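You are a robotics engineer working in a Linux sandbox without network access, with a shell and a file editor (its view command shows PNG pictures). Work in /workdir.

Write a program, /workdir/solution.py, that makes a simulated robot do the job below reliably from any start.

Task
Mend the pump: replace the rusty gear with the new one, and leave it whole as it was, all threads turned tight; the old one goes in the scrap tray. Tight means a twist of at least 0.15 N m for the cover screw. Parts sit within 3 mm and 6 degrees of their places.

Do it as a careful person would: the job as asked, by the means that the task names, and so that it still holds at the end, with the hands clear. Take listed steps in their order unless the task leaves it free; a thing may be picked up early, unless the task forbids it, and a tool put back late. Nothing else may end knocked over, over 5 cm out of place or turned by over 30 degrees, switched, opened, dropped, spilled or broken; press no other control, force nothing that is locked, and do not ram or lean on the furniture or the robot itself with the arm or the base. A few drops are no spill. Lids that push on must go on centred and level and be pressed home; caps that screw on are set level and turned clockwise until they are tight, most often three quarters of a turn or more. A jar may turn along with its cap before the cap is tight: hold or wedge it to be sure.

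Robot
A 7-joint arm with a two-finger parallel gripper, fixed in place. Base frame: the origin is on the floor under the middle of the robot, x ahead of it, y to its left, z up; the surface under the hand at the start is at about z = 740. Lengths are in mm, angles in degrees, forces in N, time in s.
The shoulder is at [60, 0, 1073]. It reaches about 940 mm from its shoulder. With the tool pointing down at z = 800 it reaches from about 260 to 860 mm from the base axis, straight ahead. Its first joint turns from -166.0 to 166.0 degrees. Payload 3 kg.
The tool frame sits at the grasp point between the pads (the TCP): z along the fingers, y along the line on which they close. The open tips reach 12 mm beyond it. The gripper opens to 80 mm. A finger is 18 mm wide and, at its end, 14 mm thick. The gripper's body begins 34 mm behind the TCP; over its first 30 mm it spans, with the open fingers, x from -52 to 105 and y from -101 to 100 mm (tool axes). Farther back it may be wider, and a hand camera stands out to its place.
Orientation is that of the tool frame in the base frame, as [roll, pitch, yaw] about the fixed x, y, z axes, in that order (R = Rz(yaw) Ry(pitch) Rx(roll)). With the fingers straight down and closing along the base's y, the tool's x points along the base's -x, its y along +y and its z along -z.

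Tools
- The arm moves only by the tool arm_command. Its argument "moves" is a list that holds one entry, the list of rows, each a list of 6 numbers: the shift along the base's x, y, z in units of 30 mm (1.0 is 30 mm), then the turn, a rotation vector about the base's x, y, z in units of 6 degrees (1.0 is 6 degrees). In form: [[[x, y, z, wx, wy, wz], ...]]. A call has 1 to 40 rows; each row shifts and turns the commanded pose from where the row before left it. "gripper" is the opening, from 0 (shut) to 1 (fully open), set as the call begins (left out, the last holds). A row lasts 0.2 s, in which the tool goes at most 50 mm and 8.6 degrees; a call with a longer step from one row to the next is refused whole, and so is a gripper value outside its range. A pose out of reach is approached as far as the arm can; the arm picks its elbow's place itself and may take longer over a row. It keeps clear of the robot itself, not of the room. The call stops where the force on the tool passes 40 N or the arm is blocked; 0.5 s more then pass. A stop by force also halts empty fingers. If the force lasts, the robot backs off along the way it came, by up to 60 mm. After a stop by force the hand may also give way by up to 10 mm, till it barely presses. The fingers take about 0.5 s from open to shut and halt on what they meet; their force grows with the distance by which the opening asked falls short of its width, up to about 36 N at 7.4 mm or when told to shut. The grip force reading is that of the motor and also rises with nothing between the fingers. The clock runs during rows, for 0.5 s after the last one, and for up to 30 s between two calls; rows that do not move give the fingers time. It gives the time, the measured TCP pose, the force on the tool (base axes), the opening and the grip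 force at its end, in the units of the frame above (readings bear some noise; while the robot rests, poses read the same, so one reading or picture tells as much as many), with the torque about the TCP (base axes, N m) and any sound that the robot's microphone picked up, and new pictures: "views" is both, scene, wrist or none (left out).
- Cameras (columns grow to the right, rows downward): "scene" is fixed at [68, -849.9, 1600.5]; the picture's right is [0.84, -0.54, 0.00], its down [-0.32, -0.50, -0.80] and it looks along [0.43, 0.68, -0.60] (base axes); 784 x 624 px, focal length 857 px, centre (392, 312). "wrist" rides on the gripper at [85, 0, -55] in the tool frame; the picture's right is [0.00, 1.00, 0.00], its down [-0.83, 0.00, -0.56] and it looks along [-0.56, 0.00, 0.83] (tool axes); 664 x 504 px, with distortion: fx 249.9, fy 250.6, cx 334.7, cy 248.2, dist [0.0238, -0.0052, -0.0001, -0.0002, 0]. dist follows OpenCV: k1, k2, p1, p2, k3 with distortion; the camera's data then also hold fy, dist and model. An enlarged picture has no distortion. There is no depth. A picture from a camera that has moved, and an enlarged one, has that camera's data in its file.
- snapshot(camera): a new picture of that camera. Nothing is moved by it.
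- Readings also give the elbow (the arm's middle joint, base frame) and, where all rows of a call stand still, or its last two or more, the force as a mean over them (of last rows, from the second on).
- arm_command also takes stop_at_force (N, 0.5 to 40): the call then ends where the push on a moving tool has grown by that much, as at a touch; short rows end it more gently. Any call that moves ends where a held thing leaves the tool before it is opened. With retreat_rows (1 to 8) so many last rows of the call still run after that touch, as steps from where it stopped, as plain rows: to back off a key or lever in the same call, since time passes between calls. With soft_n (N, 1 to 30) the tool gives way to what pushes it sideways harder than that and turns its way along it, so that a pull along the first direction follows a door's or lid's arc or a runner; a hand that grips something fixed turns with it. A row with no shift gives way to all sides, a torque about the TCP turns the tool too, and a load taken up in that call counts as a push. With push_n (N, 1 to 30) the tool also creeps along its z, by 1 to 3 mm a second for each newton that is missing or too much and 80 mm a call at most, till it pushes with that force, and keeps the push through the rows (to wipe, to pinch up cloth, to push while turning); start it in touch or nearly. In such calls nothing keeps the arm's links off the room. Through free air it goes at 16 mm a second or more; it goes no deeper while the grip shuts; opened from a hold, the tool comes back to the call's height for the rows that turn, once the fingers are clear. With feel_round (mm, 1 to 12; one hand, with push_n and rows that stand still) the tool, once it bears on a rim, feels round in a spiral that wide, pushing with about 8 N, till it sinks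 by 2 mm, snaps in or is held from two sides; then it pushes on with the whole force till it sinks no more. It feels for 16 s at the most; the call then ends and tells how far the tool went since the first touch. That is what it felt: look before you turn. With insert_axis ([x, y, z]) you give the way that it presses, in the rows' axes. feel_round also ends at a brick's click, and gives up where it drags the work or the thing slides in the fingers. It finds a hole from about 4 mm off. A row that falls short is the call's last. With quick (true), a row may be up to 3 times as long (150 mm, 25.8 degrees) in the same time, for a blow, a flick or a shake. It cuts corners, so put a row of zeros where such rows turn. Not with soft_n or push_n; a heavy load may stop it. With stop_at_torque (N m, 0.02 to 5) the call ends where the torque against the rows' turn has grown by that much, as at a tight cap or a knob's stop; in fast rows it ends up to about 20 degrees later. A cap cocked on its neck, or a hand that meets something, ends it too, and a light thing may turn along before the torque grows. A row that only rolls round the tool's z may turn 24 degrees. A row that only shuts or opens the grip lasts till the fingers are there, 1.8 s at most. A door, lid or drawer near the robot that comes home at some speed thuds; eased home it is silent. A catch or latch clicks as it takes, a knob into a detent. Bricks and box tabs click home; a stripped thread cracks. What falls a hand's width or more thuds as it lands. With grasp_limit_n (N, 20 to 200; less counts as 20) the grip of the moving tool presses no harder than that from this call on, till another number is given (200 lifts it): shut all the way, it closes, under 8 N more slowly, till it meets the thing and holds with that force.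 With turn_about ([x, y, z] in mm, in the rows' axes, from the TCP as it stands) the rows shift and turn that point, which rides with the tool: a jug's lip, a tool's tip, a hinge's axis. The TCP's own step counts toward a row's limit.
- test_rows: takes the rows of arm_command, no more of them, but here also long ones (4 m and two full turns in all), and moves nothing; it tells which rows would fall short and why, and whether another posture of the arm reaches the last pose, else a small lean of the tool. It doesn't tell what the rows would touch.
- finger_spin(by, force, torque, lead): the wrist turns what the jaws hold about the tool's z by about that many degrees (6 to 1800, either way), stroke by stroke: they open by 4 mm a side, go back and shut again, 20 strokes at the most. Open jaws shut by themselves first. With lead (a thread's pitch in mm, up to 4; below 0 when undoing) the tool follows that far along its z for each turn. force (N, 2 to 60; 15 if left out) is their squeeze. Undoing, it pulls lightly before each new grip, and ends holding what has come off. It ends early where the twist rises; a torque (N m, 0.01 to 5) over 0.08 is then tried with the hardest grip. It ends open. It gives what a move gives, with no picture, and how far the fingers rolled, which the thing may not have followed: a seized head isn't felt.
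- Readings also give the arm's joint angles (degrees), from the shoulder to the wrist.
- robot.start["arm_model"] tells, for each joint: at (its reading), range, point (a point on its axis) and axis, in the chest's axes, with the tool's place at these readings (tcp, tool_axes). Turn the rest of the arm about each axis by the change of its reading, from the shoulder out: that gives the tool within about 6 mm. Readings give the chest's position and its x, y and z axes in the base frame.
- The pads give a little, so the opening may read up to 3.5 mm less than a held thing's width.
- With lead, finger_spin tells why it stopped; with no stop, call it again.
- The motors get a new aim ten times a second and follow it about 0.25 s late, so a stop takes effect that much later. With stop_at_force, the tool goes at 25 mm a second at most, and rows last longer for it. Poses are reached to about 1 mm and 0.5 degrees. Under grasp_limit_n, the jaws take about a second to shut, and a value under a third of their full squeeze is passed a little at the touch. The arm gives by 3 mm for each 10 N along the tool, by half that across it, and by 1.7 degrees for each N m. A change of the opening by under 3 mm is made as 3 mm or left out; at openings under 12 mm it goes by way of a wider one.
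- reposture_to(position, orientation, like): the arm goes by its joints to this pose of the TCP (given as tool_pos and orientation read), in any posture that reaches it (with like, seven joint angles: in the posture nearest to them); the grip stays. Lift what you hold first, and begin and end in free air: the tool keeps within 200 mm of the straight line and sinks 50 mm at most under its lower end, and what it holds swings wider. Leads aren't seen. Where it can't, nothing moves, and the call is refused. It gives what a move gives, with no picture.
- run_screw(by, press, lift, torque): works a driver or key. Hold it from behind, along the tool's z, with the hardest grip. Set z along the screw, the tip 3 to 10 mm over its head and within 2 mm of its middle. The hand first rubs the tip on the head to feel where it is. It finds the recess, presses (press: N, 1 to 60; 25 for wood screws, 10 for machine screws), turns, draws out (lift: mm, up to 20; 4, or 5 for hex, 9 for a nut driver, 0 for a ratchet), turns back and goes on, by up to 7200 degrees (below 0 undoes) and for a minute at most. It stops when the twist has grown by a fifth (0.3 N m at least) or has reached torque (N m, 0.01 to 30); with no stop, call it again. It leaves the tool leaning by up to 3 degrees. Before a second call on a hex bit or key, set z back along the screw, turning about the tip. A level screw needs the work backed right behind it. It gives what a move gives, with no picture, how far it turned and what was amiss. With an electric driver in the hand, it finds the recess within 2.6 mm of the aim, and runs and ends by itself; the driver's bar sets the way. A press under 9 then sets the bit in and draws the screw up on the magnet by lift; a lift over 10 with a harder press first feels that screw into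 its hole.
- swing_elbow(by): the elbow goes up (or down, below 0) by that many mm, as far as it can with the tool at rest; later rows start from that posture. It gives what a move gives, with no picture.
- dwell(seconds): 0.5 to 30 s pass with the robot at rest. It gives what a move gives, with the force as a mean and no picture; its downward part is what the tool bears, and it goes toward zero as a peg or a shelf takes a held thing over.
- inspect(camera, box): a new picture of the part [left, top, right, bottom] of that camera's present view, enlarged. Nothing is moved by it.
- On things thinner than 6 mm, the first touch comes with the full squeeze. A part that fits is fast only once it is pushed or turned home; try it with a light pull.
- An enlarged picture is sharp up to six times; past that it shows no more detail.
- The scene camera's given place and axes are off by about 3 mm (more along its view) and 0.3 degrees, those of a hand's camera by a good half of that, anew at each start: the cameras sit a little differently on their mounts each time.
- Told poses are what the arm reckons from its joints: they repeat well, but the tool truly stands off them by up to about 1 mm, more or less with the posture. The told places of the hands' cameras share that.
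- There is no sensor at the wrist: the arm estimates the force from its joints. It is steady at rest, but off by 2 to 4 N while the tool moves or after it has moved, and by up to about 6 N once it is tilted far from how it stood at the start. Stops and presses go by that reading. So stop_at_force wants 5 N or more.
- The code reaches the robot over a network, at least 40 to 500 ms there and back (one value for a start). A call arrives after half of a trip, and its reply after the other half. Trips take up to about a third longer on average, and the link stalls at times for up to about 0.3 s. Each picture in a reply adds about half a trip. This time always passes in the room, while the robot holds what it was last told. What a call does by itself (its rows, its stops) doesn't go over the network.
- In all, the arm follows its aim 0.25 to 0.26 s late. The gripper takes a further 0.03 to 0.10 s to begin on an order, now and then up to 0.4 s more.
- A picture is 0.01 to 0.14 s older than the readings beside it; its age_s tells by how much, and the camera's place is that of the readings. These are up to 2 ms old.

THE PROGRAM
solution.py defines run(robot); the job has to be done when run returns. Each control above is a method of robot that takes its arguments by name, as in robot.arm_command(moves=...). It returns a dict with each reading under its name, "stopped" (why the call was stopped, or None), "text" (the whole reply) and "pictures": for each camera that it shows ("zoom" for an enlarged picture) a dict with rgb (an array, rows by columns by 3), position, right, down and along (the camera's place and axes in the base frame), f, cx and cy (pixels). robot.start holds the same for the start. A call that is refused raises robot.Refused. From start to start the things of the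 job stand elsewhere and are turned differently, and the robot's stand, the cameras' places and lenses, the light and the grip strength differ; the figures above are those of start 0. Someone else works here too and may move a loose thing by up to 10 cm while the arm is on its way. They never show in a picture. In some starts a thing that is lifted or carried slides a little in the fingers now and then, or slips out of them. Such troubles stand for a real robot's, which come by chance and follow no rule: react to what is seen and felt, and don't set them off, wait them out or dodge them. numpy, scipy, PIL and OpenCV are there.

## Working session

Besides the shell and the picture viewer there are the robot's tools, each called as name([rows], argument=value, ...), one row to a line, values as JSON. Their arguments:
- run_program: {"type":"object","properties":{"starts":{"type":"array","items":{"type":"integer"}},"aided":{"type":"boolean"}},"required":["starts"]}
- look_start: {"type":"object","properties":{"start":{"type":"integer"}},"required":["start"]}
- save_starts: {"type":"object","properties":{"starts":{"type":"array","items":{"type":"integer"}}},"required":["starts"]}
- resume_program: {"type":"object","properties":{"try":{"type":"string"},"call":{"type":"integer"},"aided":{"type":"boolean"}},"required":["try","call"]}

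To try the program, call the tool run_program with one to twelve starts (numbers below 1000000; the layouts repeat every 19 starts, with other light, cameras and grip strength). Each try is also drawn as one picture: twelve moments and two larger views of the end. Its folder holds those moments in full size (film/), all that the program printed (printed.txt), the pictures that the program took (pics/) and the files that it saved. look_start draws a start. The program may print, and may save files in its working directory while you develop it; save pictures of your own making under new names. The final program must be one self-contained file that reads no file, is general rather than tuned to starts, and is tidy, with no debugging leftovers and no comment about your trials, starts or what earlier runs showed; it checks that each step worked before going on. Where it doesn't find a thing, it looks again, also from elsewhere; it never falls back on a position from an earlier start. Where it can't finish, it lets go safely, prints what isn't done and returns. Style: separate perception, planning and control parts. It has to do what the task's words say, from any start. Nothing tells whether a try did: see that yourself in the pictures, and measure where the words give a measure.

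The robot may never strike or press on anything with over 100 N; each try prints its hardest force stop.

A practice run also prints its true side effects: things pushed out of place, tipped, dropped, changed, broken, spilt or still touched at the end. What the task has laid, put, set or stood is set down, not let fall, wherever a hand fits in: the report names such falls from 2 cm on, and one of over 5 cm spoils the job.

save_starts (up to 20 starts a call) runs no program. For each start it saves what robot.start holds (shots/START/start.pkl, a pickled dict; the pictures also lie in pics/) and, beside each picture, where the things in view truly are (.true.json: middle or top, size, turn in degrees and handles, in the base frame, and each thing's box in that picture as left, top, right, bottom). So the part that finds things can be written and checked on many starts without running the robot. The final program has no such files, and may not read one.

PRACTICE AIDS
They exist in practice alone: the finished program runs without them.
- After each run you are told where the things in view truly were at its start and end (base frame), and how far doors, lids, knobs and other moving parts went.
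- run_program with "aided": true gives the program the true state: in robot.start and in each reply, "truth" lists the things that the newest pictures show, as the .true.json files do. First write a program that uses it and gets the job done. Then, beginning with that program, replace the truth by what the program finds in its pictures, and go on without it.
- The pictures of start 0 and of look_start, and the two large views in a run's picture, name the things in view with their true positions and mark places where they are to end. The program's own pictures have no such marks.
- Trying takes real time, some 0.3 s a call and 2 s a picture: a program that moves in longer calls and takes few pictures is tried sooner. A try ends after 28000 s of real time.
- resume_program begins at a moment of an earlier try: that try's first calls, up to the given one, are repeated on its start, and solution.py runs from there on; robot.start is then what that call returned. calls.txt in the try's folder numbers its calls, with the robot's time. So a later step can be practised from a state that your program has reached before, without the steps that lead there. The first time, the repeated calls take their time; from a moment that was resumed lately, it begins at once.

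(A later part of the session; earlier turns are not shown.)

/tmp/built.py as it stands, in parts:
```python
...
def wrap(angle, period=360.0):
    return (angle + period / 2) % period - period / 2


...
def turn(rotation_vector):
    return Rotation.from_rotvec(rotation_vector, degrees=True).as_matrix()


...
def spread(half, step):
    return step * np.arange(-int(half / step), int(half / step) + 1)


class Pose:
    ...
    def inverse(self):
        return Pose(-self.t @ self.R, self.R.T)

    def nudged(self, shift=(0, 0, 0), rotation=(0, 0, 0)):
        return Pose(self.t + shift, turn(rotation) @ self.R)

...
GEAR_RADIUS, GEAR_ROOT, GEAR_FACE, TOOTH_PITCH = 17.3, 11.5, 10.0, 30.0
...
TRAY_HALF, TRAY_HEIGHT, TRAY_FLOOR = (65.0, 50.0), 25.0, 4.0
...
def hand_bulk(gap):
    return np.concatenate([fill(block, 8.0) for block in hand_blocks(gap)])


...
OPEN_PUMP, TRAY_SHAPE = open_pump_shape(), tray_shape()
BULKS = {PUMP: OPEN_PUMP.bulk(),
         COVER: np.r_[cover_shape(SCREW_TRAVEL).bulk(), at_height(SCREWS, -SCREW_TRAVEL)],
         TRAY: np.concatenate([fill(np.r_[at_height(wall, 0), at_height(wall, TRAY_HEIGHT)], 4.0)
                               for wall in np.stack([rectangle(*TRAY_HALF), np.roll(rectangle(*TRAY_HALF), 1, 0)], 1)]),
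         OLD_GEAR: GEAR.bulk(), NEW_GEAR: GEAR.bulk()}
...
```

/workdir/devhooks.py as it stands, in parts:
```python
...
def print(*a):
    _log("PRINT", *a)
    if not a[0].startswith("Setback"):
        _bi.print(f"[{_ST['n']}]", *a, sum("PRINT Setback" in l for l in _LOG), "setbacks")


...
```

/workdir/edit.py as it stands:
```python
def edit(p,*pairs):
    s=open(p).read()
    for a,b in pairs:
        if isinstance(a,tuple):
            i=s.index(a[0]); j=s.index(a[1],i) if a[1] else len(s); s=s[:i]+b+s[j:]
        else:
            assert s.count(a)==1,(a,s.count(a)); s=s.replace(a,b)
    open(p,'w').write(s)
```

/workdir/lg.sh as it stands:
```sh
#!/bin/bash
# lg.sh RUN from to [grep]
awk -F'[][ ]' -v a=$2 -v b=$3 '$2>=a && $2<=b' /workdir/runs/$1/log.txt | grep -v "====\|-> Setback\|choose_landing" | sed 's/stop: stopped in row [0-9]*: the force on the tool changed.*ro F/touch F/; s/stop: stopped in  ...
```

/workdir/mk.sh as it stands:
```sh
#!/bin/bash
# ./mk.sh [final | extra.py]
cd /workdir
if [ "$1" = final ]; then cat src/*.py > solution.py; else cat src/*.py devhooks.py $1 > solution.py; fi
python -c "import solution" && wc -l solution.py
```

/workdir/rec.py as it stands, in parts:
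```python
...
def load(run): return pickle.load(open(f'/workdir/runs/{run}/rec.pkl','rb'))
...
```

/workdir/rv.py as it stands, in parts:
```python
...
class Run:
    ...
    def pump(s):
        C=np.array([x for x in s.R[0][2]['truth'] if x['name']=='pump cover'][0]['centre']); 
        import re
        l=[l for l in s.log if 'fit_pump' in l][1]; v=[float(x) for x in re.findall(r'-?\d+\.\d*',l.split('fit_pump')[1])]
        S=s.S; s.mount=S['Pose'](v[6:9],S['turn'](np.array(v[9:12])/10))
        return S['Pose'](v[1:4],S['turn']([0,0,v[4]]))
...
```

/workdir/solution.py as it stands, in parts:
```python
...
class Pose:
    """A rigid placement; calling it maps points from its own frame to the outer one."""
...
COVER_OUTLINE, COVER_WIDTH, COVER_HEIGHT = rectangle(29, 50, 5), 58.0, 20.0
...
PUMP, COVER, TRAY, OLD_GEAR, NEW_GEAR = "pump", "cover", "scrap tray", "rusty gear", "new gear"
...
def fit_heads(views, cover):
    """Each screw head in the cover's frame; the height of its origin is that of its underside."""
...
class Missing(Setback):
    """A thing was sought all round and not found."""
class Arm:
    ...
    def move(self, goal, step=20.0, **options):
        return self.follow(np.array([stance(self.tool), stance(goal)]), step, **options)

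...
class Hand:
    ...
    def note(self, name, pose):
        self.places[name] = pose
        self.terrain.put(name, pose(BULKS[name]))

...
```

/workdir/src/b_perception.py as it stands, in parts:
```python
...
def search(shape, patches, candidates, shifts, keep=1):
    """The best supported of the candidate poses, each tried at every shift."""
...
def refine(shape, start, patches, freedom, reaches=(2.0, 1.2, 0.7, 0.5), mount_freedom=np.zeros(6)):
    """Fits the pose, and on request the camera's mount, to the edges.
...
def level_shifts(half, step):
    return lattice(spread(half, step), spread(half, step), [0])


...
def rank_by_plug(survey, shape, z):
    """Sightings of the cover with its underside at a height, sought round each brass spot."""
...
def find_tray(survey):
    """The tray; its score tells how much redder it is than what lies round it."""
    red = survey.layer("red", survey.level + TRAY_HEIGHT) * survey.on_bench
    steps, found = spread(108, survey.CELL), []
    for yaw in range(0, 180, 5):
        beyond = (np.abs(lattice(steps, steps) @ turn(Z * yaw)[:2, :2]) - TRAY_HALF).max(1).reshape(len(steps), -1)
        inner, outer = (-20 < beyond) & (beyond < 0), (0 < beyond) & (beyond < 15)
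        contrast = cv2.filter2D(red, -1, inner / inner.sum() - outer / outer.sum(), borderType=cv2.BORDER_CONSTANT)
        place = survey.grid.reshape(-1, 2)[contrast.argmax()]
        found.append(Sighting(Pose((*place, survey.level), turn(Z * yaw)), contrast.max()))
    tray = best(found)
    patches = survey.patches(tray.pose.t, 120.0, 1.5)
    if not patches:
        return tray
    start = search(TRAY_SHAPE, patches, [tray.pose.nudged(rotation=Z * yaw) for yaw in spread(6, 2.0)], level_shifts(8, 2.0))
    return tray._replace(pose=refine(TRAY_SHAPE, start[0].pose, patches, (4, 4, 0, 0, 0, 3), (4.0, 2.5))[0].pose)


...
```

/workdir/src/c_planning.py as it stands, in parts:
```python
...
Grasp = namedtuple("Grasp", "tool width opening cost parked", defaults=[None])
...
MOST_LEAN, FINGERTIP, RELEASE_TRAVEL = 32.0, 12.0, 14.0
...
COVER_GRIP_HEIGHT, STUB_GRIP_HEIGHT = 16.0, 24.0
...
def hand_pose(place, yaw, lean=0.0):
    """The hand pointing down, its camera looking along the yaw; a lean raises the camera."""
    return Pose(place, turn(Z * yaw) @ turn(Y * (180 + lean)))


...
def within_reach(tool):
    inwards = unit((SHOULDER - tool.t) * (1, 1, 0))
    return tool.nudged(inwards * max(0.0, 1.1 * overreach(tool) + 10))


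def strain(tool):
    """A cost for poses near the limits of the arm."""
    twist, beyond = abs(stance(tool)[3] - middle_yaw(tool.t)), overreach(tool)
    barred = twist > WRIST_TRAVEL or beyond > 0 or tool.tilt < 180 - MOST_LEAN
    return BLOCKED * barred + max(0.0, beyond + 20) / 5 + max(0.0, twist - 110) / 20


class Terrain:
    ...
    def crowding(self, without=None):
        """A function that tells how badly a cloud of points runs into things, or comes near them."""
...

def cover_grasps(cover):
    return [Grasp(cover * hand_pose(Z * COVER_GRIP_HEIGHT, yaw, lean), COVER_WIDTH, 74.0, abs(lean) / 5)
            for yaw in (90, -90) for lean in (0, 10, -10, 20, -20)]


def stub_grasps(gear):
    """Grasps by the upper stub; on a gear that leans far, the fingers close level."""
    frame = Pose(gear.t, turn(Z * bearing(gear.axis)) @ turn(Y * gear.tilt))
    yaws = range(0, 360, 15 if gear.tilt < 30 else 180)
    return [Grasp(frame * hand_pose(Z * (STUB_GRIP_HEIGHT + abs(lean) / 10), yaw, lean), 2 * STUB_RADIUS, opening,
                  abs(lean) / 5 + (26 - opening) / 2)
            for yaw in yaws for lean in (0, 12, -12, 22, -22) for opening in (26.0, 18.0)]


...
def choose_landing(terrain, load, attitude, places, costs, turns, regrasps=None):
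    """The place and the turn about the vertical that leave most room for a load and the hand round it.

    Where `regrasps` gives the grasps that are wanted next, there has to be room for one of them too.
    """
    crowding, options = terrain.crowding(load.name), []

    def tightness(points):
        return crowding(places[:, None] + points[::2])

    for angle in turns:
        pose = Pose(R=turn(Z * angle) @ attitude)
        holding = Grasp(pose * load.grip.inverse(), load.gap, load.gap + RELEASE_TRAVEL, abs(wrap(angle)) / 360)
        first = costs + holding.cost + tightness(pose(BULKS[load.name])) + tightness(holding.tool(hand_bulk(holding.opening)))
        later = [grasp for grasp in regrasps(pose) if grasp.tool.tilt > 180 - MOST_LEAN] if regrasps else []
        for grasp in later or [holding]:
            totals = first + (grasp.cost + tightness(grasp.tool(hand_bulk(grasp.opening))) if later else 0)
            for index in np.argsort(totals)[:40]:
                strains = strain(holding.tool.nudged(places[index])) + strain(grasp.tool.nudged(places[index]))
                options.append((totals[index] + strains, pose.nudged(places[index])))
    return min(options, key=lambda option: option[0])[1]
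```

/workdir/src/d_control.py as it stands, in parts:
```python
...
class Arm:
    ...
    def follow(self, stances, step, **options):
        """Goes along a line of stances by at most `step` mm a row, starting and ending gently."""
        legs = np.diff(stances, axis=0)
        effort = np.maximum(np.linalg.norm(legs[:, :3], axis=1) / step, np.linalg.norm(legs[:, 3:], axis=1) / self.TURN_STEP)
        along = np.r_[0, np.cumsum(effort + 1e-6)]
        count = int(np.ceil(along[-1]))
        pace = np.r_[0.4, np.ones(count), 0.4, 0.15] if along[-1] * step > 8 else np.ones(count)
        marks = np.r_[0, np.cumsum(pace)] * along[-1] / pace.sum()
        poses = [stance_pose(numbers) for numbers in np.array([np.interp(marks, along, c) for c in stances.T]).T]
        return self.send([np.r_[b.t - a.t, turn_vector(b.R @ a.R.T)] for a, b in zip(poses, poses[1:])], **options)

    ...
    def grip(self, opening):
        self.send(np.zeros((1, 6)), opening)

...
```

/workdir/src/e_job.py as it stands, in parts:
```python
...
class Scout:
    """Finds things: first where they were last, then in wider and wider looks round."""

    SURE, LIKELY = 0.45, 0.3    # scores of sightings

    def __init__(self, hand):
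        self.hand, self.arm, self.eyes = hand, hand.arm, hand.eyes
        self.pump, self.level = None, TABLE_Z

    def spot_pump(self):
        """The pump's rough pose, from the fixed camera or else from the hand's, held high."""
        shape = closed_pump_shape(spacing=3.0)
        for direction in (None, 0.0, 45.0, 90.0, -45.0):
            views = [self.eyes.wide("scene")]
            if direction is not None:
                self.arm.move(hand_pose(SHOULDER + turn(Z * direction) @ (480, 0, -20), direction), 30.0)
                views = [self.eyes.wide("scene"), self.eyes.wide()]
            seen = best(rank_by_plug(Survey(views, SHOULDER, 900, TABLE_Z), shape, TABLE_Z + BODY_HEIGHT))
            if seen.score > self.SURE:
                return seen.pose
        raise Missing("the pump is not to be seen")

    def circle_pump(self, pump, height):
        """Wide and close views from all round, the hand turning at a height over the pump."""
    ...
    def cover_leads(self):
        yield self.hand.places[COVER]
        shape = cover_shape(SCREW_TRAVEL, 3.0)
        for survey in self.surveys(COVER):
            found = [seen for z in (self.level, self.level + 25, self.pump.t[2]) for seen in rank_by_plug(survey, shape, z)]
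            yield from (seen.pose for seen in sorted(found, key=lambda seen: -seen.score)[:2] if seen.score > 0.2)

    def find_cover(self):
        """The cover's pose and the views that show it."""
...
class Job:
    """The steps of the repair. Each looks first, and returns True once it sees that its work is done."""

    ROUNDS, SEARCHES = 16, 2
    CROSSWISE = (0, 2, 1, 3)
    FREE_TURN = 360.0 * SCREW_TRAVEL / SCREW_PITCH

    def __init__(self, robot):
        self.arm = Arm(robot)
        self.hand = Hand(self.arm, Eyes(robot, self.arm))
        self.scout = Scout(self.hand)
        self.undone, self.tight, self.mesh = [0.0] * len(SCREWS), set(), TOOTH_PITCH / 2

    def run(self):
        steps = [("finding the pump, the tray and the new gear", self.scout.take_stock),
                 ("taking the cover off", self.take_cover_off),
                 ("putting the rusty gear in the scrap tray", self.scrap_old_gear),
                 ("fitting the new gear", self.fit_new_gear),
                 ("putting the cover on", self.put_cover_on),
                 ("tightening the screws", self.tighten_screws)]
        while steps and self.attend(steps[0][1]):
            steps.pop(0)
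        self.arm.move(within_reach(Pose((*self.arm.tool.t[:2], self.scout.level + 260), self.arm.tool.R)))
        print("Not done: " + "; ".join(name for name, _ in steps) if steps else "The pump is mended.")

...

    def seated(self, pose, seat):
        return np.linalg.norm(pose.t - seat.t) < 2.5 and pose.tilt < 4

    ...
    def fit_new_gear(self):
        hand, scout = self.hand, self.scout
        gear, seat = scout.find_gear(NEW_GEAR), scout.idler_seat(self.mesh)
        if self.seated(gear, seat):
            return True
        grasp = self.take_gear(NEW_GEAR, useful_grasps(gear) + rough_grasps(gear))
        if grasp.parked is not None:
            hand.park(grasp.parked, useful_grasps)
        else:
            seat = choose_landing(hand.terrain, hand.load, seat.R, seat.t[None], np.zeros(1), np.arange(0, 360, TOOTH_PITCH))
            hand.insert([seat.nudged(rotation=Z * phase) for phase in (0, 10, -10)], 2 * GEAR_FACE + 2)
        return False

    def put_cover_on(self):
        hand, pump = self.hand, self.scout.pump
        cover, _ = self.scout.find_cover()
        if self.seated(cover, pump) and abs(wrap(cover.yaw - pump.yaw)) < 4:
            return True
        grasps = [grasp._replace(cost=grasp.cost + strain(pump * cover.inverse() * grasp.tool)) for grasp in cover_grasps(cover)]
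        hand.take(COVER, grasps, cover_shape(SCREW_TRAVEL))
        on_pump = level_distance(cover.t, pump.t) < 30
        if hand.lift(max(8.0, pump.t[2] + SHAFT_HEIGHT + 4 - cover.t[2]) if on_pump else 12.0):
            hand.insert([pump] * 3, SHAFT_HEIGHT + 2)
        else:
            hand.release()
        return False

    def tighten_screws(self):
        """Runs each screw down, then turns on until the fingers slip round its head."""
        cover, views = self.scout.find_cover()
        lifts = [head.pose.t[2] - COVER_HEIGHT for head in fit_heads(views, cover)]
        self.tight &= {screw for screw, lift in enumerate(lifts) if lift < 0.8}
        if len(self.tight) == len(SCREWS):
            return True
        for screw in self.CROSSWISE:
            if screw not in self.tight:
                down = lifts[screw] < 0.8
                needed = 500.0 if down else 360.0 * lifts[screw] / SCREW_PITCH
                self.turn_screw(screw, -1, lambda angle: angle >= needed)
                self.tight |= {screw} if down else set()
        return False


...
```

```bash
cd /workdir; cat > /tmp/a.py <<'E'
import glob,pickle,numpy as np,os
np.set_printoptions(precision=2,suppress=True,linewidth=220)
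for f in sorted(glob.glob('runs/02[12]*/rec.pkl')):
    R=pickle.load(open(f,'rb')); out=[];gf=[]
    for i,(nm,k,r) in enumerate(R):
        if nm=='arm_command' and k.get('gripper')==0.0 and np.array(k['moves'][0]).sum(0)[5]<-5:
            out.append(r['wrist_torque'][2]); gf.append(r['grasp_force'])
    print(f[5:16],len(out),'grip',np.median(gf),' '.join(f'{x:.2f}' for x in out[-26:]) if f[5:16] in('021_start58','021_start59','021_start60') else np.median(out[-10:]))
E
python /tmp/a.py; ls exp; ./lg.sh 021_start58 230 500 "turn_screw\|fit_heads"
```

```text
021_start58 55 grip 43.9 0.10 0.15 0.30 0.09 0.02 0.26 0.03 0.13 0.11 0.20 0.12 0.46 0.33 0.39 0.50 0.27 0.31 0.54 0.23 0.56 0.48 0.55 0.33 0.36 0.31 0.29
021_start59 53 grip 22.0 -0.14 0.00 -0.03 -0.07 -0.03 0.02 -0.17 -0.03 -0.11 0.05 -0.12 0.06 -0.22 -0.17 -0.12 -0.23 -0.23 -0.13 -0.26 -0.13 -0.19 0.06 0.06 -0.09 -0.14 0.04
021_start60 53 grip 31.9 -0.04 -0.05 0.02 -0.01 0.04 0.10 0.16 -0.02 -0.03 -0.04 0.11 0.13 -0.05 0.02 0.08 0.06 -0.13 -0.13 -0.05 0.00 0.06 0.29 0.03 0.06 0.20 0.03
021_start61 52 grip 32.0 -0.12000000000000001
021_start62 53 grip 26.9 0.05
021_start63 53 grip 37.0 0.15
021_start64 54 grip 36.0 -0.015
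021_start65 55 grip 41.0 0.14
021_start66 53 grip 20.0 0.045
021_start67 55 grip 25.0 0.08499999999999999
021_start68 55 grip 27.0 -0.175
021_start69 55 grip 32.0 0.2
022_start19 54 grip 29.0 0.045000000000000005
022_start22 54 grip 31.1 0.11
022_start24 55 grip 32.9 -0.04
022_start30 52 grip 31.1 -0.11499999999999999
drop.py
free.py
[261] fit_heads 5.4/0.79 5.2/0.73 5.2/0.74 5.1/0.81 
[278] turn_screw 0 -1 undone 1450 
[311] turn_screw 2 -1 undone 1540 
[328] turn_screw 1 -1 undone 1450 
[361] turn_screw 3 -1 undone 1540 
[367] fit_heads 0.1/0.86 0.2/0.85 0.1/0.87 0.0/0.85 
[375] turn_screw 0 -1 undone 1450 
[391] turn_screw 2 -1 undone 1540 
[401] turn_screw 1 -1 undone 1450 
[417] turn_screw 3 -1 undone 1540 
[423] fit_heads 0.1/0.86 0.1/0.85 -0.0/0.84 0.0/0.88 
```

```bash
cd /workdir; cat exp/free.py | head -60; ls runs | sed 's/_start.*//' | uniq -c | tr '\n' ' '; cat > /tmp/a.py <<'E'
import glob,pickle,numpy as np,os
np.set_printoptions(precision=2,suppress=True,linewidth=220)
for f in ('runs/021_start58/rec.pkl','runs/021_start66/rec.pkl'):
    R=pickle.load(open(f,'rb'))
    idx=[i for i,(nm,k,r) in enumerate(R) if nm=='arm_command' and k.get('gripper')==0.0 and np.array(k['moves'][0]).sum(0)[5]<-5]
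    for i in idx[:8]+idx[-17:-8]:
        r=R[i][2]; tp=np.array(r['tool_pos'])
        s=min([x for x in r['truth'] if x['name']=='cover screw'],key=lambda x:np.linalg.norm(np.array(x['centre'])-tp))
        print(i,round(np.array(R[i][1]['moves'][0]).sum(0)[5]*6),s['centre'],s['yaw'],'T',R[i-1][2]['wrist_torque'][2],r['wrist_torque'][2],R[i+1][2]['wrist_torque'][2],'gap',r['finger_gap'],r['grasp_force'])
    print([ (x['yaw']) for x in R[0][2]['truth'] if x['name']=='cover screw'],[ (x['yaw']) for x in R[-1][2]['truth'] if x['name']=='cover screw'])
E
python /tmp/a.py
```

```text
def _scr(robot):
    r = _REC[-1][2]
    return [(x['centre'][2], x['yaw']) for x in r['truth'] if x['name'] == 'cover screw']


def _DEV_RUN(robot):
    job = Job(robot); arm = job.arm
    C = np.array(arm.tool.t); far = C[1] > 300
    pump = Pose((359.2, 570.6, 790.5), turn(Z * 45)) if far else Pose((607.3, 48.9, 791), turn(Z * 0.1))
    arm.move(hand_pose(pump(Z * 90), middle_yaw(pump.t)), views="wrist")
    def rows(*a, **k): arm.send(a, **k)
    for rep in range(2):
        for variant in ("none", "pull5back", "pull2back", "pull5ccw", "pull5drop", "noneup"):
            out = []
            for screw in range(4):
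                place, lo, hi = plan_strokes(pump, screw); mid = (lo + hi) / 2
                start = hand_pose(place, mid - 50)
                arm.move(start.nudged(Z * 28), opening=18); arm.move(start, step=8); arm.settle(start)
                y0 = _scr(robot)
                arm.roll(60, Z * 0.2, 0.0)
                y1 = _scr(robot); z = arm.tool.t[2]
                if variant == "pull5back": rows([0, 0, 2.5, 0, 0, 0], [0, 0, 2.5, 0, 0, 0]); z = arm.tool.t[2] - z; rows([0, 0, -2.5, 0, 0, 0], [0, 0, -2.5, 0, 0, 0])
                if variant == "pull2back": rows([0, 0, 2, 0, 0, 0]); z = arm.tool.t[2] - z; rows([0, 0, -2, 0, 0, 0])
                if variant == "pull5ccw": rows([0, 0, 2.5, 0, 0, 0], [0, 0, 2.5, 0, 0, 0]); z = arm.tool.t[2] - z; rows(*[[0, 0, -2, 0, 0, 8]] * 3, [0, 0, 0, 0, 0, 8], [0, 0, 0, 0, 0, 8])
                if variant == "pull5drop": rows([0, 0, 2.5, 0, 0, 0], [0, 0, 2.5, 0, 0, 0]); z = arm.tool.t[2] - z
                if variant == "noneup": rows(*[[0, 0, 0, 0, 0, 8]] * 5, opening=18)
                y2 = _scr(robot)
                arm.grip(18); arm.move(arm.tool.nudged(Z * 28), step=10)
                y3 = _scr(robot)
                k = [2, 3, 1, 0][screw]
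                out.append(f"{wrap(y1[k][1]-y0[k][1]):.0f}/{wrap(y2[k][1]-y1[k][1]):.0f}/{wrap(y3[k][1]-y2[k][1]):.0f} z{z if z < 100 else 0:.1f}")
            tool = hand_pose(pump(Z * 16), pump.yaw + 90)
            arm.move(tool.nudged(Z * 40), opening=74); arm.move(tool, step=8); arm.settle(tool); arm.grip(0)
            stuck = arm.feel_to(tool.nudged(Z * 12), force=22, step=3)
            _bi.print(variant, out, "STUCK" if stuck else "free", round(arm.tool.t[2] - tool.t[2], 1), [s[0] for s in _scr(robot)])
            arm.move(tool, step=3); arm.grip(74); arm.move(tool.nudged(Z * 45))
      1 002       1 003       1 004       4 005       4 006      12 007       3 008       5 009       1 010       1 011       1 012       1 013       1 014       1 015      10 016       9 017       2 018       1 019       1 020      12 021       4 022      10 023      10 024       8 025 Traceback (most recent call last):
  File "/tmp/a.py", line 9, in <module>
    print(i,round(np.array(R[i][1]['moves'][0]).sum(0)[5]*6),s['centre'],s['yaw'],'T',R[i-1][2]['wrist_torque'][2],r['wrist_torque'][2],R[i+1][2]['wrist_torque'][2],'gap',r['finger_gap'],r['grasp_force'])
                                                                                      ~~~~~~~~~^^^^^^^^^^^^^^^^
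KeyError: 'wrist_torque'
```

```bash
cd /workdir; sed -i "s/R\[i-1\]\[2\]\['wrist_torque'\]\[2\],//; s/R\[i+1\]\[2\]\['wrist_torque'\]\[2\]/R[i+1][2].get('wrist_torque',[0,0,0])[2]/" /tmp/a.py; python /tmp/a.py; for d in runs/008* runs/009* runs/01[0-5]*; do echo "-- $d"; head -c 500 $d/printed.txt; done | cut -c1-200 | head -70
```

```text
16 -197 [400.0, 557.0, 801.0] -45.0 T 0.07 0.2 gap 0.0 34.3
265 -290 [373.0, 530.0, 805.0] 36.0 T 0.11 0.09 gap 11.6 43.6
267 -290 [373.0, 530.0, 804.0] 107.0 T 0.14 0.19 gap 11.6 44.1
270 -290 [373.0, 530.0, 803.0] 176.0 T 0.2 -0.06 gap 11.6 44.1
272 -290 [373.0, 530.0, 802.0] -116.0 T 0.1 0.09 gap 11.7 44.5
274 -290 [373.0, 530.0, 801.0] -46.0 T 0.09 -0.07 gap 11.9 44.2
276 -290 [373.0, 530.0, 801.0] -60.0 T 0.38 0.02 gap 11.1 43.4
281 -110 [345.0, 612.0, 806.0] -56.0 T -0.02 0.08 gap 11.6 44.3
353 -110 [318.0, 585.0, 802.0] -171.0 T 0.2 0.06 gap 11.7 43.6
355 -110 [318.0, 585.0, 802.0] 88.0 T 0.12 0.19 gap 10.4 44.2
359 -110 [318.0, 585.0, 801.0] 38.0 T 0.46 0.2 gap 11.1 44.1
370 -290 [373.0, 530.0, 801.0] -61.0 T 0.33 0.16 gap 11.1 44.0
373 -290 [373.0, 530.0, 801.0] -62.0 T 0.39 0.22 gap 11.4 44.0
381 -110 [345.0, 612.0, 801.0] 36.0 T 0.5 0.02 gap 11.9 43.6
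383 -110 [345.0, 612.0, 801.0] 30.0 T 0.27 0.16 gap 11.6 44.3
385 -110 [345.0, 612.0, 801.0] 29.0 T 0.31 0.16 gap 11.7 44.0
387 -110 [345.0, 612.0, 801.0] 29.0 T 0.54 0.1 gap 11.6 44.8
[-45.0, -45.0, -45.0, -45.0] [35.0, 29.0, -62.0, -61.0]
16 -184 [471.0, 416.0, 801.0] -45.0 T -0.05 0.07 gap 0.0 16.0
269 -290 [444.0, 389.0, 805.0] -69.0 T 0.12 -0.08 gap 12.2 20.5
271 -290 [444.0, 389.0, 804.0] 0.0 T 0.03 0.09 gap 12.5 20.0
273 -290 [444.0, 389.0, 803.0] 83.0 T -0.06 -0.03 gap 12.2 20.5
275 -290 [444.0, 389.0, 802.0] 153.0 T -0.07 0.1 gap 11.6 20.2
277 -290 [444.0, 389.0, 801.0] -136.0 T 0.13 0.05 gap 11.9 19.8
283 -110 [416.0, 471.0, 806.0] -61.0 T 0.16 0.05 gap 12.2 20.4
286 -110 [416.0, 471.0, 806.0] -171.0 T 0.11 0.08 gap 11.9 20.4
356 -110 [389.0, 444.0, 802.0] -176.0 T -0.04 -0.02 gap 12.2 20.0
358 -110 [389.0, 444.0, 802.0] 77.0 T 0.09 0.12 gap 11.9 20.0
360 -110 [389.0, 444.0, 801.0] 46.0 T 0.11 0.1 gap 11.9 19.9
371 -290 [444.0, 389.0, 801.0] -145.0 T 0.06 -0.04 gap 11.0 20.2
374 -290 [444.0, 389.0, 801.0] -146.0 T 0.06 -0.01 gap 11.0 20.1
379 -110 [416.0, 471.0, 801.0] 35.0 T -0.05 -0.01 gap 12.2 19.6
381 -110 [416.0, 471.0, 801.0] 35.0 T -0.04 0.07 gap 12.2 20.0
384 -110 [416.0, 471.0, 801.0] 35.0 T 0.03 0.18 gap 12.2 19.9
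386 -110 [416.0, 471.0, 801.0] 35.0 T 0.06 -0.02 gap 12.2 20.1
[-45.0, -45.0, -45.0, -45.0] [45.0, 35.0, -146.0, -151.0]
-- runs/008_start0
   settle [[-0.6, 0.8, -0.2], [0.2, 0.6, -0.1], [0.0, -0.5, 0.6]] [ 0.1 -0.4  0.3]
   settle [[0.2, 0.3, -0.4], [0.3, 0.0, -0.7], [0.2, 0.3, 0.6]] [-0.3  0.1  0.5]
at t 12.7 p [588.7, 11.1, 824.7] o [180.0, -0.2, 72.9] F [-0.8, -0.2, -0.3] gap 17.8 gf 0.0 j7 96.1  | 
300 [588.8, 11.0, 825.5] [-0.9, 0.3, -1.1] 11.7 36.2 -170.8 ([589.0, 11.0, 802.0], -150.0, 0) 
600 [589.1, 11.0, 824.9] [-0.1, -1.0, -3.1] 11.8 35.8 -172.1 ([589.0, 11.0, 804.0], 151.0, 0) 
900 [588.6, 10.7, 825.3] [-1.0, 0.5, -1.3]-- runs/008_start19
   settle [[-0.2, 0.1, -0.5], [0.1, 0.1, -0.1]] [ 0.1  0.1 -0.1]
   settle [[-0.1, 0.2, 0.0]] [-0.1  0.2  0. ]
at t 8.0 p [588.9, 11.2, 824.2] o [179.7, 0.0, 76.6] F [1.3, 2.0, 1.3] gap 17.9 gf 0.0 j7 97.6  | 
300 [588.8, 11.3, 825.6] [0.6, 0.3, -1.6] 11.8 29.6 -169.5 ([589.0, 11.0, 802.0], -149.0, 0) 
600 [589.1, 11.1, 825.2] [0.2, 0.2, 0.3] 12.0 29.0 -170.4 ([589.0, 11.0, 804.0], 153.0, 0) 
900 [589.1, 11.2, 825.4] [-0.5, 0.9, 0.1] 11.8 28.8 -169.9 ([589.0, 11.0, 805.0], 94.0, 0) 
1200 [589.5,-- runs/008_start4
   settle [[-0.7, 0.2, -0.7], [0.3, 0.5, 0.3], [-0.3, -0.1, 0.3]] [-0.2 -0.4 -0.1]
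   settle [[0.5, 0.5, -0.5], [-0.4, -0.8, 0.5], [0.4, 0.3, -0.9]] [0.2 0.2 0.5]
at t 13.2 p [444.3, 601.2, 824.7] o [-180.0, 0.1, 133.8] F [-0.3, -0.1, -0.2] gap 18.1 gf 0.1 j7 96.9  | 
300 [443.9, 600.4, 825.6] [0.1, -0.4, 1.3] 10.6 26.4 -176.2 ([444.0, 601.0, 802.0], -136.0, 0) 
600 [443.7, 599.2, 826.5] [-1.5, -6.4, 1.4] 10.6 26.5 -176.4 ([444.0, 601.0, 803.0], 164.0, 0) 
900 [444.0, 599.4, 826.2] [-2.3, -5.9, -- runs/009_start0
run t 40.8 p [589.7, 10.3, 922.4] o [179.6, 0.1, -116.0] F [0.3, -0.3, 5.8] gap 17.6 gf 35.6 j7 -62.9  | turned: -59.0
KEY [(53.0, -0.07), (48.0, 0.03), (44.0, -0.16), (39.0, -0.18), (34.0, 0.04), (29.0, -0.05), (27.0, -0.04), (26.0, -0.08), (25.0, -0.03), (23.0, -0.02), (21.0, -0.13), (20.0, -0.14), (19.0, -0.18), (1
824.5 24 gf 28.6 undo 41.0 [(-3.0, 12.0), (-4.0, 12.3), (-4.0, 11.8)]
824.5 6 gf 28.8 undo 43.0 [(-7.0, 11.8), (-8.0, 12.0), (-8.0, 11.8)]
823.3 24 gf 29.2 undo -8.0 [(-8.0, 12.3), (-8.0, 12.3), (-8.0, 12.3)]
823.3 6 gf 28.9 undo -8.0 [(-8.0, 12.3), (-8.0, 12.3), (-8.0, 12.0)]
824.5 24 gf 29.2 undo 44.0 [(-8.0, 11.8), (-8.0, 12.0), (-8.0, 11.8)]
824.5 6 gf 29.0 undo -8.0 [(-8.0, 12.0), (-8.0, 12.3), (-8.0, 12.0)]
823.3 24 gf 29.1 undo -8.0 [(-8.0, 12.3), (-8.0, 12.3), (-8.0, 12.0)]
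823.3 6 gf 28-- runs/009_start22
824.5 24 gf 30.6 undo 43.0 [(-6.0, 12.1), (-6.0, 12.1), (-6.0, 11.9)]
824.5 6 gf 31.0 undo 24.0 [(-3.0, 12.1), (-3.0, 12.1), (-4.0, 11.9)]
823.3 24 gf 31.1 undo 38.0 [(-6.0, 12.1), (-6.0, 12.3), (-7.0, 12.1)]
823.3 6 gf 31.0 undo 26.0 [(-3.0, 12.1), (-4.0, 12.3), (-5.0, 11.9)]
824.5 24 gf 31.2 undo 45.0 [(-9.0, 11.7), (-10.0, 12.1), (-10.0, 11.9)]
824.5 6 gf 30.6 undo -10.0 [(-10.0, 11.7), (-11.0, 12.1), (-11.0, 11.9)]
823.3 24 gf 31.5 undo -11.0 [(-11.0, 12.1), (-11.0, 12.3), (-11.0, 12.1)]
823-- runs/009_start3
824.5 24 gf 45.1 undo 45.0 [(-19.0, 10.8), (-19.0, 11.8), (-20.0, 11.8)]
824.5 6 gf 45.1 undo -19.0 [(-20.0, 11.5), (-20.0, 11.8), (-20.0, 12.1)]
823.3 24 gf 45.6 undo -20.0 [(-20.0, 11.5), (-20.0, 12.1), (-20.0, 12.1)]
823.3 6 gf 45.7 undo -20.0 [(-20.0, 11.5), (-21.0, 11.8), (-21.0, 12.1)]
824.5 24 gf 45.0 undo 45.0 [(-19.0, 10.8), (-20.0, 11.5), (-20.0, 11.8)]
824.5 6 gf 44.9 undo -19.0 [(-20.0, 10.8), (-21.0, 11.5), (-21.0, 11.8)]
823.3 24 gf 45.4 undo -21.0 [(-21.0, 11.5), (-21.0, 12.1), (--- runs/009_start4
824.5 24 gf 25.9 undo 44.0 [(-7.0, 12.0), (-7.0, 12.2), (-7.0, 11.8)]
824.5 6 gf 26.0 undo 42.0 [(-7.0, 12.0), (-7.0, 12.2), (-7.0, 11.8)]
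823.3 24 gf 25.9 undo -7.0 [(-7.0, 12.2), (-7.0, 12.3), (-7.0, 12.0)]
823.3 6 gf 25.6 undo -7.0 [(-7.0, 12.2), (-7.0, 12.2), (-8.0, 12.0)]
824.5 24 gf 26.2 undo 44.0 [(-7.0, 12.0), (-7.0, 12.2), (-7.0, 11.8)]
824.5 6 gf 26.2 undo 42.0 [(-6.0, 12.0), (-7.0, 12.2), (-7.0, 11.8)]
823.3 24 gf 25.7 undo -7.0 [(-7.0, 12.2), (-7.0, 12.3), (-7.0, 12.0)]
823.3 6 gf 26-- runs/010_start19
over t 263.8 p [497.7, 110.6, 865.8] o [-180.0, -0.4, -90.0] F [0.7, 1.1, -2.4] gap 58.0 gf 29.2 j7 -64.3  | 
low t 265.2 p [497.8, 111.1, 775.0] o [-179.9, 0.3, -89.9] F [-0.3, 1.8, -2.0] gap 58.0 gf 29.0 j7 -46.0  | 
down t 267.9 p [498.5, 109.7, 756.7] o [180.0, 0.1, -89.9] F [-1.7, 0.8, -2.0] gap 58.0 gf 28.9 j7 -43.6 stopped in row 8: the force on the tool changed by as much as was aske | 
     pump cover [499.0, 111.0, 750.0] -90.0 0 [740.0, 761.0] [100.0, 58.0, 21.0]
     cover screw [479-- runs/011_start19
grip t 311.2 p [559.4, -93.4, 785.9] o [179.7, 0.0, -98.1] F [1.4, 0.7, 1.0] gap 11.5 gf 29.4 j7 -62.8  | mean force: [1.37, 0.75, 0.75]
     drive gear [608.0, 66.0, 795.0] -90.0 0 [758.0, 832.0] [35.0, 35.0, 74.0]
     new gear [558.0, -95.0, 828.0] 97.0 0 [804.0, 852.0] [35.0, 35.0, 48.0]
     rusty gear [539.0, -220.0, 768.0] -75.0 0 [744.0, 792.0] [35.0, 35.0, 48.0]
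(0, 0, 0) z [0.000e+00 3.000e-01 8.041e+02] F [-0.2, 1.3, 3.7] False ('drv', -90.0, 'new', [608.0, 35.0, 782.0], 105.0, 0, 're-- runs/012_start19
(1, 0, 0) [  1.2  -0.2 826.3] -> [ -0.4  -1.3 804.3] F [1.4, 2.6, 0.6] 8.3 stopped in row 5: it sank and bears again, or is held from two sides; the commanded pose is now the measured one ('drv', -90.
       stopped in row 5: it sank and bears again, or is held from two sides; the commanded pose is now the measured one
(0, 1, 0) [  0.2   1.8 825.8] -> [  0.5   0.1 802.4] F [0.7, 1.0, 8.8] 19.2 None ('drv', -90.0, 'new', [608.0, 35.0, 782.-- runs/013_start19
     drive gear [608.0, 66.0, 795.0] -90.0 0 [758.0, 832.0] [35.0, 35.0, 74.0]
     new gear [608.0, 35.0, 782.0] 105.0 0 [758.0, 806.0] [35.0, 35.0, 48.0]
     rusty gear [539.0, -220.0, 768.0] -75.0 0 [744.0, 792.0] [35.0, 35.0, 48.0]
     pump cover [499.0, 111.0, 860.0] -90.0 0 [849.0, 870.0] [100.0, 58.0, 21.0]
```

```bash
cd /workdir; head -c 1500 runs/009_start0/printed.txt; echo; cat > /tmp/a.py <<'E'
import glob,pickle,numpy as np,os
np.set_printoptions(precision=2,suppress=True,linewidth=220)
for f in sorted(glob.glob('runs/02[12]*/rec.pkl')):
    R=pickle.load(open(f,'rb'))
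    idx=[i for i,(nm,k,r) in enumerate(R) if nm=='arm_command' and k.get('gripper')==0.0 and np.array(k['moves'][0]).sum(0)[5]<-5][1:]
    log=open(f.replace('rec.pkl','log.txt')).read().split('\n')
    m=[int(l[1:].split()[0]) for l in log if 'fit_heads' in l]
    free=[R[i][2]['wrist_torque'][2] for i in idx if i<m[1]]; slip=[R[i][2]['wrist_torque'][2] for i in idx if i>m[1]]
    back=[R[i+1][2]['wrist_torque'][2] for i in idx if i>m[1]]
    print(f[5:16],'grip',R[idx[0]][2]['grasp_force'],'free %.2f slip %.2f (sd %.2f n %d) open %.2f'%(np.median(free),np.mean(slip),np.std(slip),len(slip),np.mean(back)),[x['yaw'] for x in R[0][2]['truth'] if x['name']=='cover screw'][:1],[x['yaw'] for x in R[-1][2]['truth'] if x['name']=='cover screw'])
E
python /tmp/a.py
```

```text
run t 40.8 p [589.7, 10.3, 922.4] o [179.6, 0.1, -116.0] F [0.3, -0.3, 5.8] gap 17.6 gf 35.6 j7 -62.9  | turned: -59.0
KEY [(53.0, -0.07), (48.0, 0.03), (44.0, -0.16), (39.0, -0.18), (34.0, 0.04), (29.0, -0.05), (27.0, -0.04), (26.0, -0.08), (25.0, -0.03), (23.0, -0.02), (21.0, -0.13), (20.0, -0.14), (19.0, -0.18), (17.0, -0.31), (16.0, -0.17), (14.0, -0.16), (13.0, -0.11), (12.0, -0.06), (11.0, -0.09), (10.0, -0.07), (10.0, -0.03), (10.0, 0.0), (10.0, 0.08), (10.0, -0.01), (10.0, -0.03), (10.0, 0.03), (9.0, -0.01), (8.0, -0.07), (8.0, -0.01), (6.0, -0.08), (5.0, -0.05), (3.0, -0.03), (2.0, -0.02), (1.0, -0.02), (0.0, 0.05), (-2.0, 0.07), (-3.0, 0.12), (-5.0, 0.22), (-6.0, 0.2), (-7.0, 0.13), (-8.0, 0.23), (-10.0, 0.27), (-11.0, 0.34), (-13.0, 0.26), (-14.0, 0.34), (-15.0, 0.5), (-17.0, 0.62), (-18.0, 0.56), (-20.0, 0.54), (-21.0, 0.49), (-22.0, 0.66), (-24.0, 0.65), (-25.0, 0.7), (-26.0, 0.74), (-27.0, 0.71), (-29.0, 0.78)]
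KEY [(25.0, -0.12), (24.0, -0.09), (23.0, -0.07), (22.0, -0.09), (20.0, -0.14), (19.0, -0.12), (17.0, -0.08), (16.0, -0.04), (15.0, -0.01), (14.0, 0.0), (12.0, -0.08), (11.0, -0.13), (10.0, -0.06), (10.0, -0.03), (10.0, -0.08), (10.0, -0.09), (10.0, -0.14), (10.0, -0.11), (10.0, -0.11), (10.0, -0.13), (9.0, -0.16), (8.0, -0.16), (7.0, -0.1), (6.0, -0.09), (5.0, -0.01), (3.0, 0.06), (2.0, 0.1), (1.0, 0.08), (-1.0, 0.08), (-2.0, 0.12), (-3.0, 0.19), (-5.0, 0.26), (-6.0, 0.29), (-7.0, 0.41), (-9.0, 0.24), (-10.0, 0.42), (-11.0, 0.4), (-13.0, 0.41), (-14.0, 0
021_start58 grip 43.6 free 0.12 slip 0.39 (sd 0.11 n 14) open 0.14 [-45.0] [35.0, 29.0, -62.0, -61.0]
021_start59 grip 22.4 free -0.04 slip -0.12 (sd 0.10 n 14) open -0.12 [-45.0] [97.0, 66.0, -142.0, -150.0]
021_start60 grip 32.4 free 0.02 slip 0.04 (sd 0.11 n 15) open 0.01 [-45.0] [36.0, 46.0, -57.0, -58.0]
021_start61 grip 32.3 free -0.03 slip -0.09 (sd 0.09 n 14) open -0.00 [-45.0] [70.0, 54.0, -147.0, -140.0]
021_start62 grip 26.9 free 0.01 slip -0.01 (sd 0.12 n 14) open -0.02 [-45.0] [41.0, 51.0, -150.0, -154.0]
021_start63 grip 37.2 free 0.05 slip 0.16 (sd 0.08 n 14) open 0.07 [-45.0] [39.0, 39.0, -153.0, -153.0]
021_start64 grip 36.1 free -0.13 slip -0.05 (sd 0.07 n 14) open -0.16 [-45.0] [50.0, 42.0, -61.0, -59.0]
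021_start65 grip 41.2 free 0.01 slip 0.13 (sd 0.09 n 14) open 0.03 [-45.0] [38.0, 35.0, -60.0, -60.0]
021_start66 grip 20.5 free 0.04 slip 0.04 (sd 0.08 n 14) open 0.02 [-45.0] [45.0, 35.0, -146.0, -151.0]
021_start67 grip 25.0 free 0.01 slip 0.09 (sd 0.07 n 14) open 0.00 [-45.0] [166.0, 34.0, -49.0, -56.0]
021_start68 grip 27.1 free -0.17 slip -0.21 (sd 0.11 n 14) open -0.18 [-45.0] [46.0, 48.0, -142.0, 163.0]
021_start69 grip 32.0 free 0.08 slip 0.20 (sd 0.06 n 14) open 0.08 [-45.0] [43.0, 36.0, -129.0, -129.0]
022_start19 grip 29.3 free -0.01 slip 0.05 (sd 0.09 n 14) open -0.02 [-90.0] [17.0, -5.0, -45.0, -47.0]
022_start22 grip 31.0 free 0.13 slip 0.06 (sd 0.11 n 14) open 0.08 [-45.0] [64.0, 60.0, -36.0, -8.0]
022_start24 grip 33.1 free -0.05 slip -0.01 (sd 0.06 n 14) open -0.04 [-45.0] [53.0, 35.0, -126.0, -57.0]
022_start30 grip 30.9 free -0.05 slip -0.10 (sd 0.09 n 14) open -0.09 [-45.0] [18.0, 45.0, -35.0, -136.0]
```

```bash
cd /workdir; cat > /tmp/tight.py <<'E'
import glob,pickle,numpy as np,os,sys
rows=[]
for f in sorted(glob.glob(f'runs/{sys.argv[1]}*/rec.pkl')):
    R=pickle.load(open(f,'rb'))
    idx=[i for i,(nm,k,r) in enumerate(R) if nm=='arm_command' and k.get('gripper')==0.0 and np.array(k['moves'][0]).sum(0)[5]<-5][1:]
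    log=open(f.replace('rec.pkl','log.txt')).read().split('\n')
    m=[int(l[1:].split()[0]) for l in log if 'fit_heads' in l]
    sc=lambda i:[x for x in R[i][2]['truth'] if x['name']=='cover screw']
    w=lambda a:(a+180)%360-180
    a,b=sc(m[0]),sc(-1)
    rows.append((R[idx[0]][2]['grasp_force'],f[5:16],[int(w(x['yaw']-y['yaw'])) for x,y in zip(a,b)],[x['centre'][2] for x in a]))
for r in sorted(rows): print(*r)
E
python /tmp/tight.py '02[12]'
```

```text
20.5 021_start66 [11, 11, 11, 12] [806.0, 806.0, 806.0, 806.0]
22.4 021_start59 [14, 11, 12, 11] [806.0, 806.0, 806.0, 806.0]
25.0 021_start67 [14, 14, 14, 13] [806.0, 806.0, 806.0, 806.0]
26.9 021_start62 [15, 14, 14, 14] [806.0, 806.0, 806.0, 806.0]
27.1 021_start68 [16, 16, 16, 14] [806.0, 806.0, 806.0, 806.0]
29.3 022_start19 [15, 15, 15, 15] [806.0, 806.0, 806.0, 806.0]
30.9 022_start30 [17, 18, 17, 18] [806.0, 806.0, 806.0, 806.0]
31.0 022_start22 [17, 16, 17, 18] [806.0, 806.0, 806.0, 806.0]
32.0 021_start69 [22, 20, 21, 21] [806.0, 806.0, 806.0, 806.0]
32.3 021_start61 [17, 16, 17, 17] [806.0, 806.0, 806.0, 806.0]
32.4 021_start60 [19, 17, 17, 17] [806.0, 806.0, 806.0, 806.0]
33.1 022_start24 [18, 19, 19, 18] [806.0, 806.0, 806.0, 806.0]
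36.1 021_start64 [21, 22, 21, 21] [806.0, 806.0, 806.0, 806.0]
37.2 021_start63 [23, 22, 21, 22] [806.0, 806.0, 806.0, 806.0]
41.2 021_start65 [25, 24, 23, 24] [806.0, 806.0, 806.0, 806.0]
43.6 021_start58 [28, 26, 27, 25] [806.0, 806.0, 806.0, 806.0]
```

```bash
cd /workdir; cat > /tmp/e.py <<'E'
from edit import edit
edit('src/c_planning.py',
(('def cover_grasps','def stub_grasps'),'''def cover_grasps(cover):
    """Grasps across the cover; the narrower and the higher one serve where it lies close to something."""
    return [Grasp(cover * hand_pose(Z * (COVER_GRIP_HEIGHT + rise), yaw, lean), COVER_WIDTH, opening,
                  abs(lean) / 5 + rise / 2 + (74 - opening) / 4)
            for yaw in (90, -90) for lean in (0, 10, -10, 20, -20)
            for rise, opening in ((0, 74.0), (0, 65.0), (8, 65.0))]


'''))
edit('src/e_job.py',
('    SURE, LIKELY = 0.45, 0.3    # scores of sightings\n','    LIKELY, SURE, BEYOND_DOUBT = 0.3, 0.45, 0.6    # scores of sightings\n'),
('''            if seen.score > self.SURE:
                self.hand.note(COVER, seen.pose)
                return seen.pose, views
        raise Missing("the cover is not to be seen")
''','''            if seen.score > self.BEYOND_DOUBT:
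                self.hand.note(COVER, seen.pose)
                return seen.pose, views
        raise Missing("the cover is not to be seen right side up")

    def screw_lifts(self):
        """How far each screw's head stands above the cover."""
        cover, views = self.find_cover()
        heads = fit_heads(views, cover)
        if min(head.score for head in heads) < self.SURE:
            raise Missing("a screw is not in its hole")
        return [head.pose.t[2] - COVER_HEIGHT for head in heads]
'''),
('''        cover, views = self.scout.find_cover()
        lifts = [head.pose.t[2] - COVER_HEIGHT for head in fit_heads(views, cover)]
''','''        lifts = self.scout.screw_lifts()
'''),
('    ROUNDS, SEARCHES = 16, 2\n','    ROUNDS, SETBACKS, SEARCHES = 16, 8, 2    # the most that one step is given\n'),
(('        self.arm.move(within_reach(Pose((*self.arm.tool.t[:2], self.scout.level + 260)','    def seated'),
'''        self.attend(self.stand_clear)
        print("Not done: " + "; ".join(name for name, _ in steps) if steps else "The pump is mended.")

    def attend(self, step):
        """Repeats a step until it reports its work done; tells whether it came to that."""
        setbacks = searches = 0
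        for _ in range(self.ROUNDS):
            try:
                if step():
                    return True
            except Setback as setback:
                print(f"Setback: {setback}.")
                self.let_go()
                setbacks, searches = setbacks + 1, searches + isinstance(setback, Missing)
                if setbacks == self.SETBACKS or searches == self.SEARCHES:
                    break
        return False

    def let_go(self):
        """Empties the hand, on a free spot if that can be done, and draws it up."""
        for way in ([self.hand.park] if self.hand.load else []) + [self.hand.release]:
            try:
                return way()
            except Setback as setback:
                print(f"Setback: {setback}.")

    def stand_clear(self):
        tool = self.arm.tool
        return self.arm.move(within_reach(Pose((*tool.t[:2], self.scout.level + 260), tool.R)))

'''))
E
python /tmp/e.py; python -m pyflakes --version 2>&1 | head -1; ./mk.sh final; awk 'length>120 {print FILENAME": "FNR": "length}' src/*.py; cat > /tmp/u.py <<'E'
import ast,re,collections
s=open('/workdir/solution.py').read(); t=ast.parse(s)
words=collections.Counter(re.findall(r'[A-Za-z_]\w*',s))
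for n in ast.walk(t):
    if isinstance(n,(ast.FunctionDef,ast.ClassDef)) and words[n.name]<2: print('def',n.name)
    if isinstance(n,ast.Name) and isinstance(n.ctx,ast.Store) and words[n.id]<2: print('name',n.id)
    if isinstance(n,ast.Attribute) and isinstance(n.ctx,ast.Store) and words[n.attr]<2: print('attr',n.attr)
    if isinstance(n,ast.FunctionDef):
        used={m.id for m in ast.walk(n) if isinstance(m,ast.Name) and isinstance(m.ctx,ast.Load)}
        for m in ast.walk(n):
            if isinstance(m,ast.Name) and isinstance(m.ctx,ast.Store) and m.id not in used and m.id!='_': print('local',n.name,m.id)
        for a in n.args.args:
            if a.arg not in used and a.arg!='self': print('arg',n.name,a.arg)
E
python /tmp/u.py
```

```text
python3.13: No module named pyflakes
1570 solution.py
src/b_perception.py: 323: 125
src/c_planning.py: 244: 126
src/d_control.py: 46: 125
src/e_job.py: 114: 124
src/e_job.py: 325: 125
src/e_job.py: 334: 129
def __call__
def __mul__
```

```bash
cd /workdir; cat > /tmp/e.py <<'E'
from edit import edit
edit('src/b_perception.py',
('''    start = search(TRAY_SHAPE, patches, [tray.pose.nudged(rotation=Z * yaw) for yaw in spread(6, 2.0)], level_shifts(8, 2.0))
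    return tray._replace(pose=refine(TRAY_SHAPE, start[0].pose, patches, (4, 4, 0, 0, 0, 3), (4.0, 2.5))[0].pose)
''','''    poses = [tray.pose.nudged(rotation=Z * yaw) for yaw in spread(6, 2.0)]
    start = search(TRAY_SHAPE, patches, poses, level_shifts(8, 2.0))[0].pose
    return tray._replace(pose=refine(TRAY_SHAPE, start, patches, (4, 4, 0, 0, 0, 3), (4.0, 2.5))[0].pose)
'''))
edit('src/c_planning.py',
(('    def tightness(points):','            for index in np.argsort(totals)'),'''    def tightness(grasp):
        return grasp.cost + crowding(places[:, None] + grasp.tool(hand_bulk(grasp.opening))[::2])

    for angle in turns:
        pose = Pose(R=turn(Z * angle) @ attitude)
        holding = Grasp(pose * load.grip.inverse(), load.gap, load.gap + RELEASE_TRAVEL, abs(wrap(angle)) / 360)
        first = costs + crowding(places[:, None] + pose(BULKS[load.name])[::2]) + tightness(holding)
        later = [grasp for grasp in regrasps(pose) if grasp.tool.tilt > 180 - MOST_LEAN] if regrasps else []
        for grasp in later or [holding]:
            totals = first + (tightness(grasp) if later else 0)
'''))
edit('src/d_control.py',
('''        effort = np.maximum(np.linalg.norm(legs[:, :3], axis=1) / step, np.linalg.norm(legs[:, 3:], axis=1) / self.TURN_STEP)
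        along = np.r_[0, np.cumsum(effort + 1e-6)]
''','''        shifts, turns = np.linalg.norm(legs.reshape(-1, 2, 3), axis=2).T
        along = np.r_[0, np.cumsum(np.maximum(shifts / step, turns / self.TURN_STEP) + 1e-6)]
'''))
edit('src/e_job.py',
('''            found = [seen for z in (self.level, self.level + 25, self.pump.t[2]) for seen in rank_by_plug(survey, shape, z)]
''','''            heights = (self.level, self.level + TRAY_HEIGHT, self.pump.t[2])
            found = [seen for z in heights for seen in rank_by_plug(survey, shape, z)]
'''),
('''            seat = choose_landing(hand.terrain, hand.load, seat.R, seat.t[None], np.zeros(1), np.arange(0, 360, TOOTH_PITCH))
''','''            turns = np.arange(0, 360, TOOTH_PITCH)
            seat = choose_landing(hand.terrain, hand.load, seat.R, seat.t[None], np.zeros(1), turns)
'''),
('''        grasps = [grasp._replace(cost=grasp.cost + strain(pump * cover.inverse() * grasp.tool)) for grasp in cover_grasps(cover)]
''','''        grasps = [grasp._replace(cost=grasp.cost + strain(pump * cover.inverse() * grasp.tool))
                  for grasp in cover_grasps(cover)]
'''))
E
python /tmp/e.py; awk 'length>120 {print FILENAME": "FNR": "length}' src/*.py; ./mk.sh
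```

```text
1692 solution.py
```

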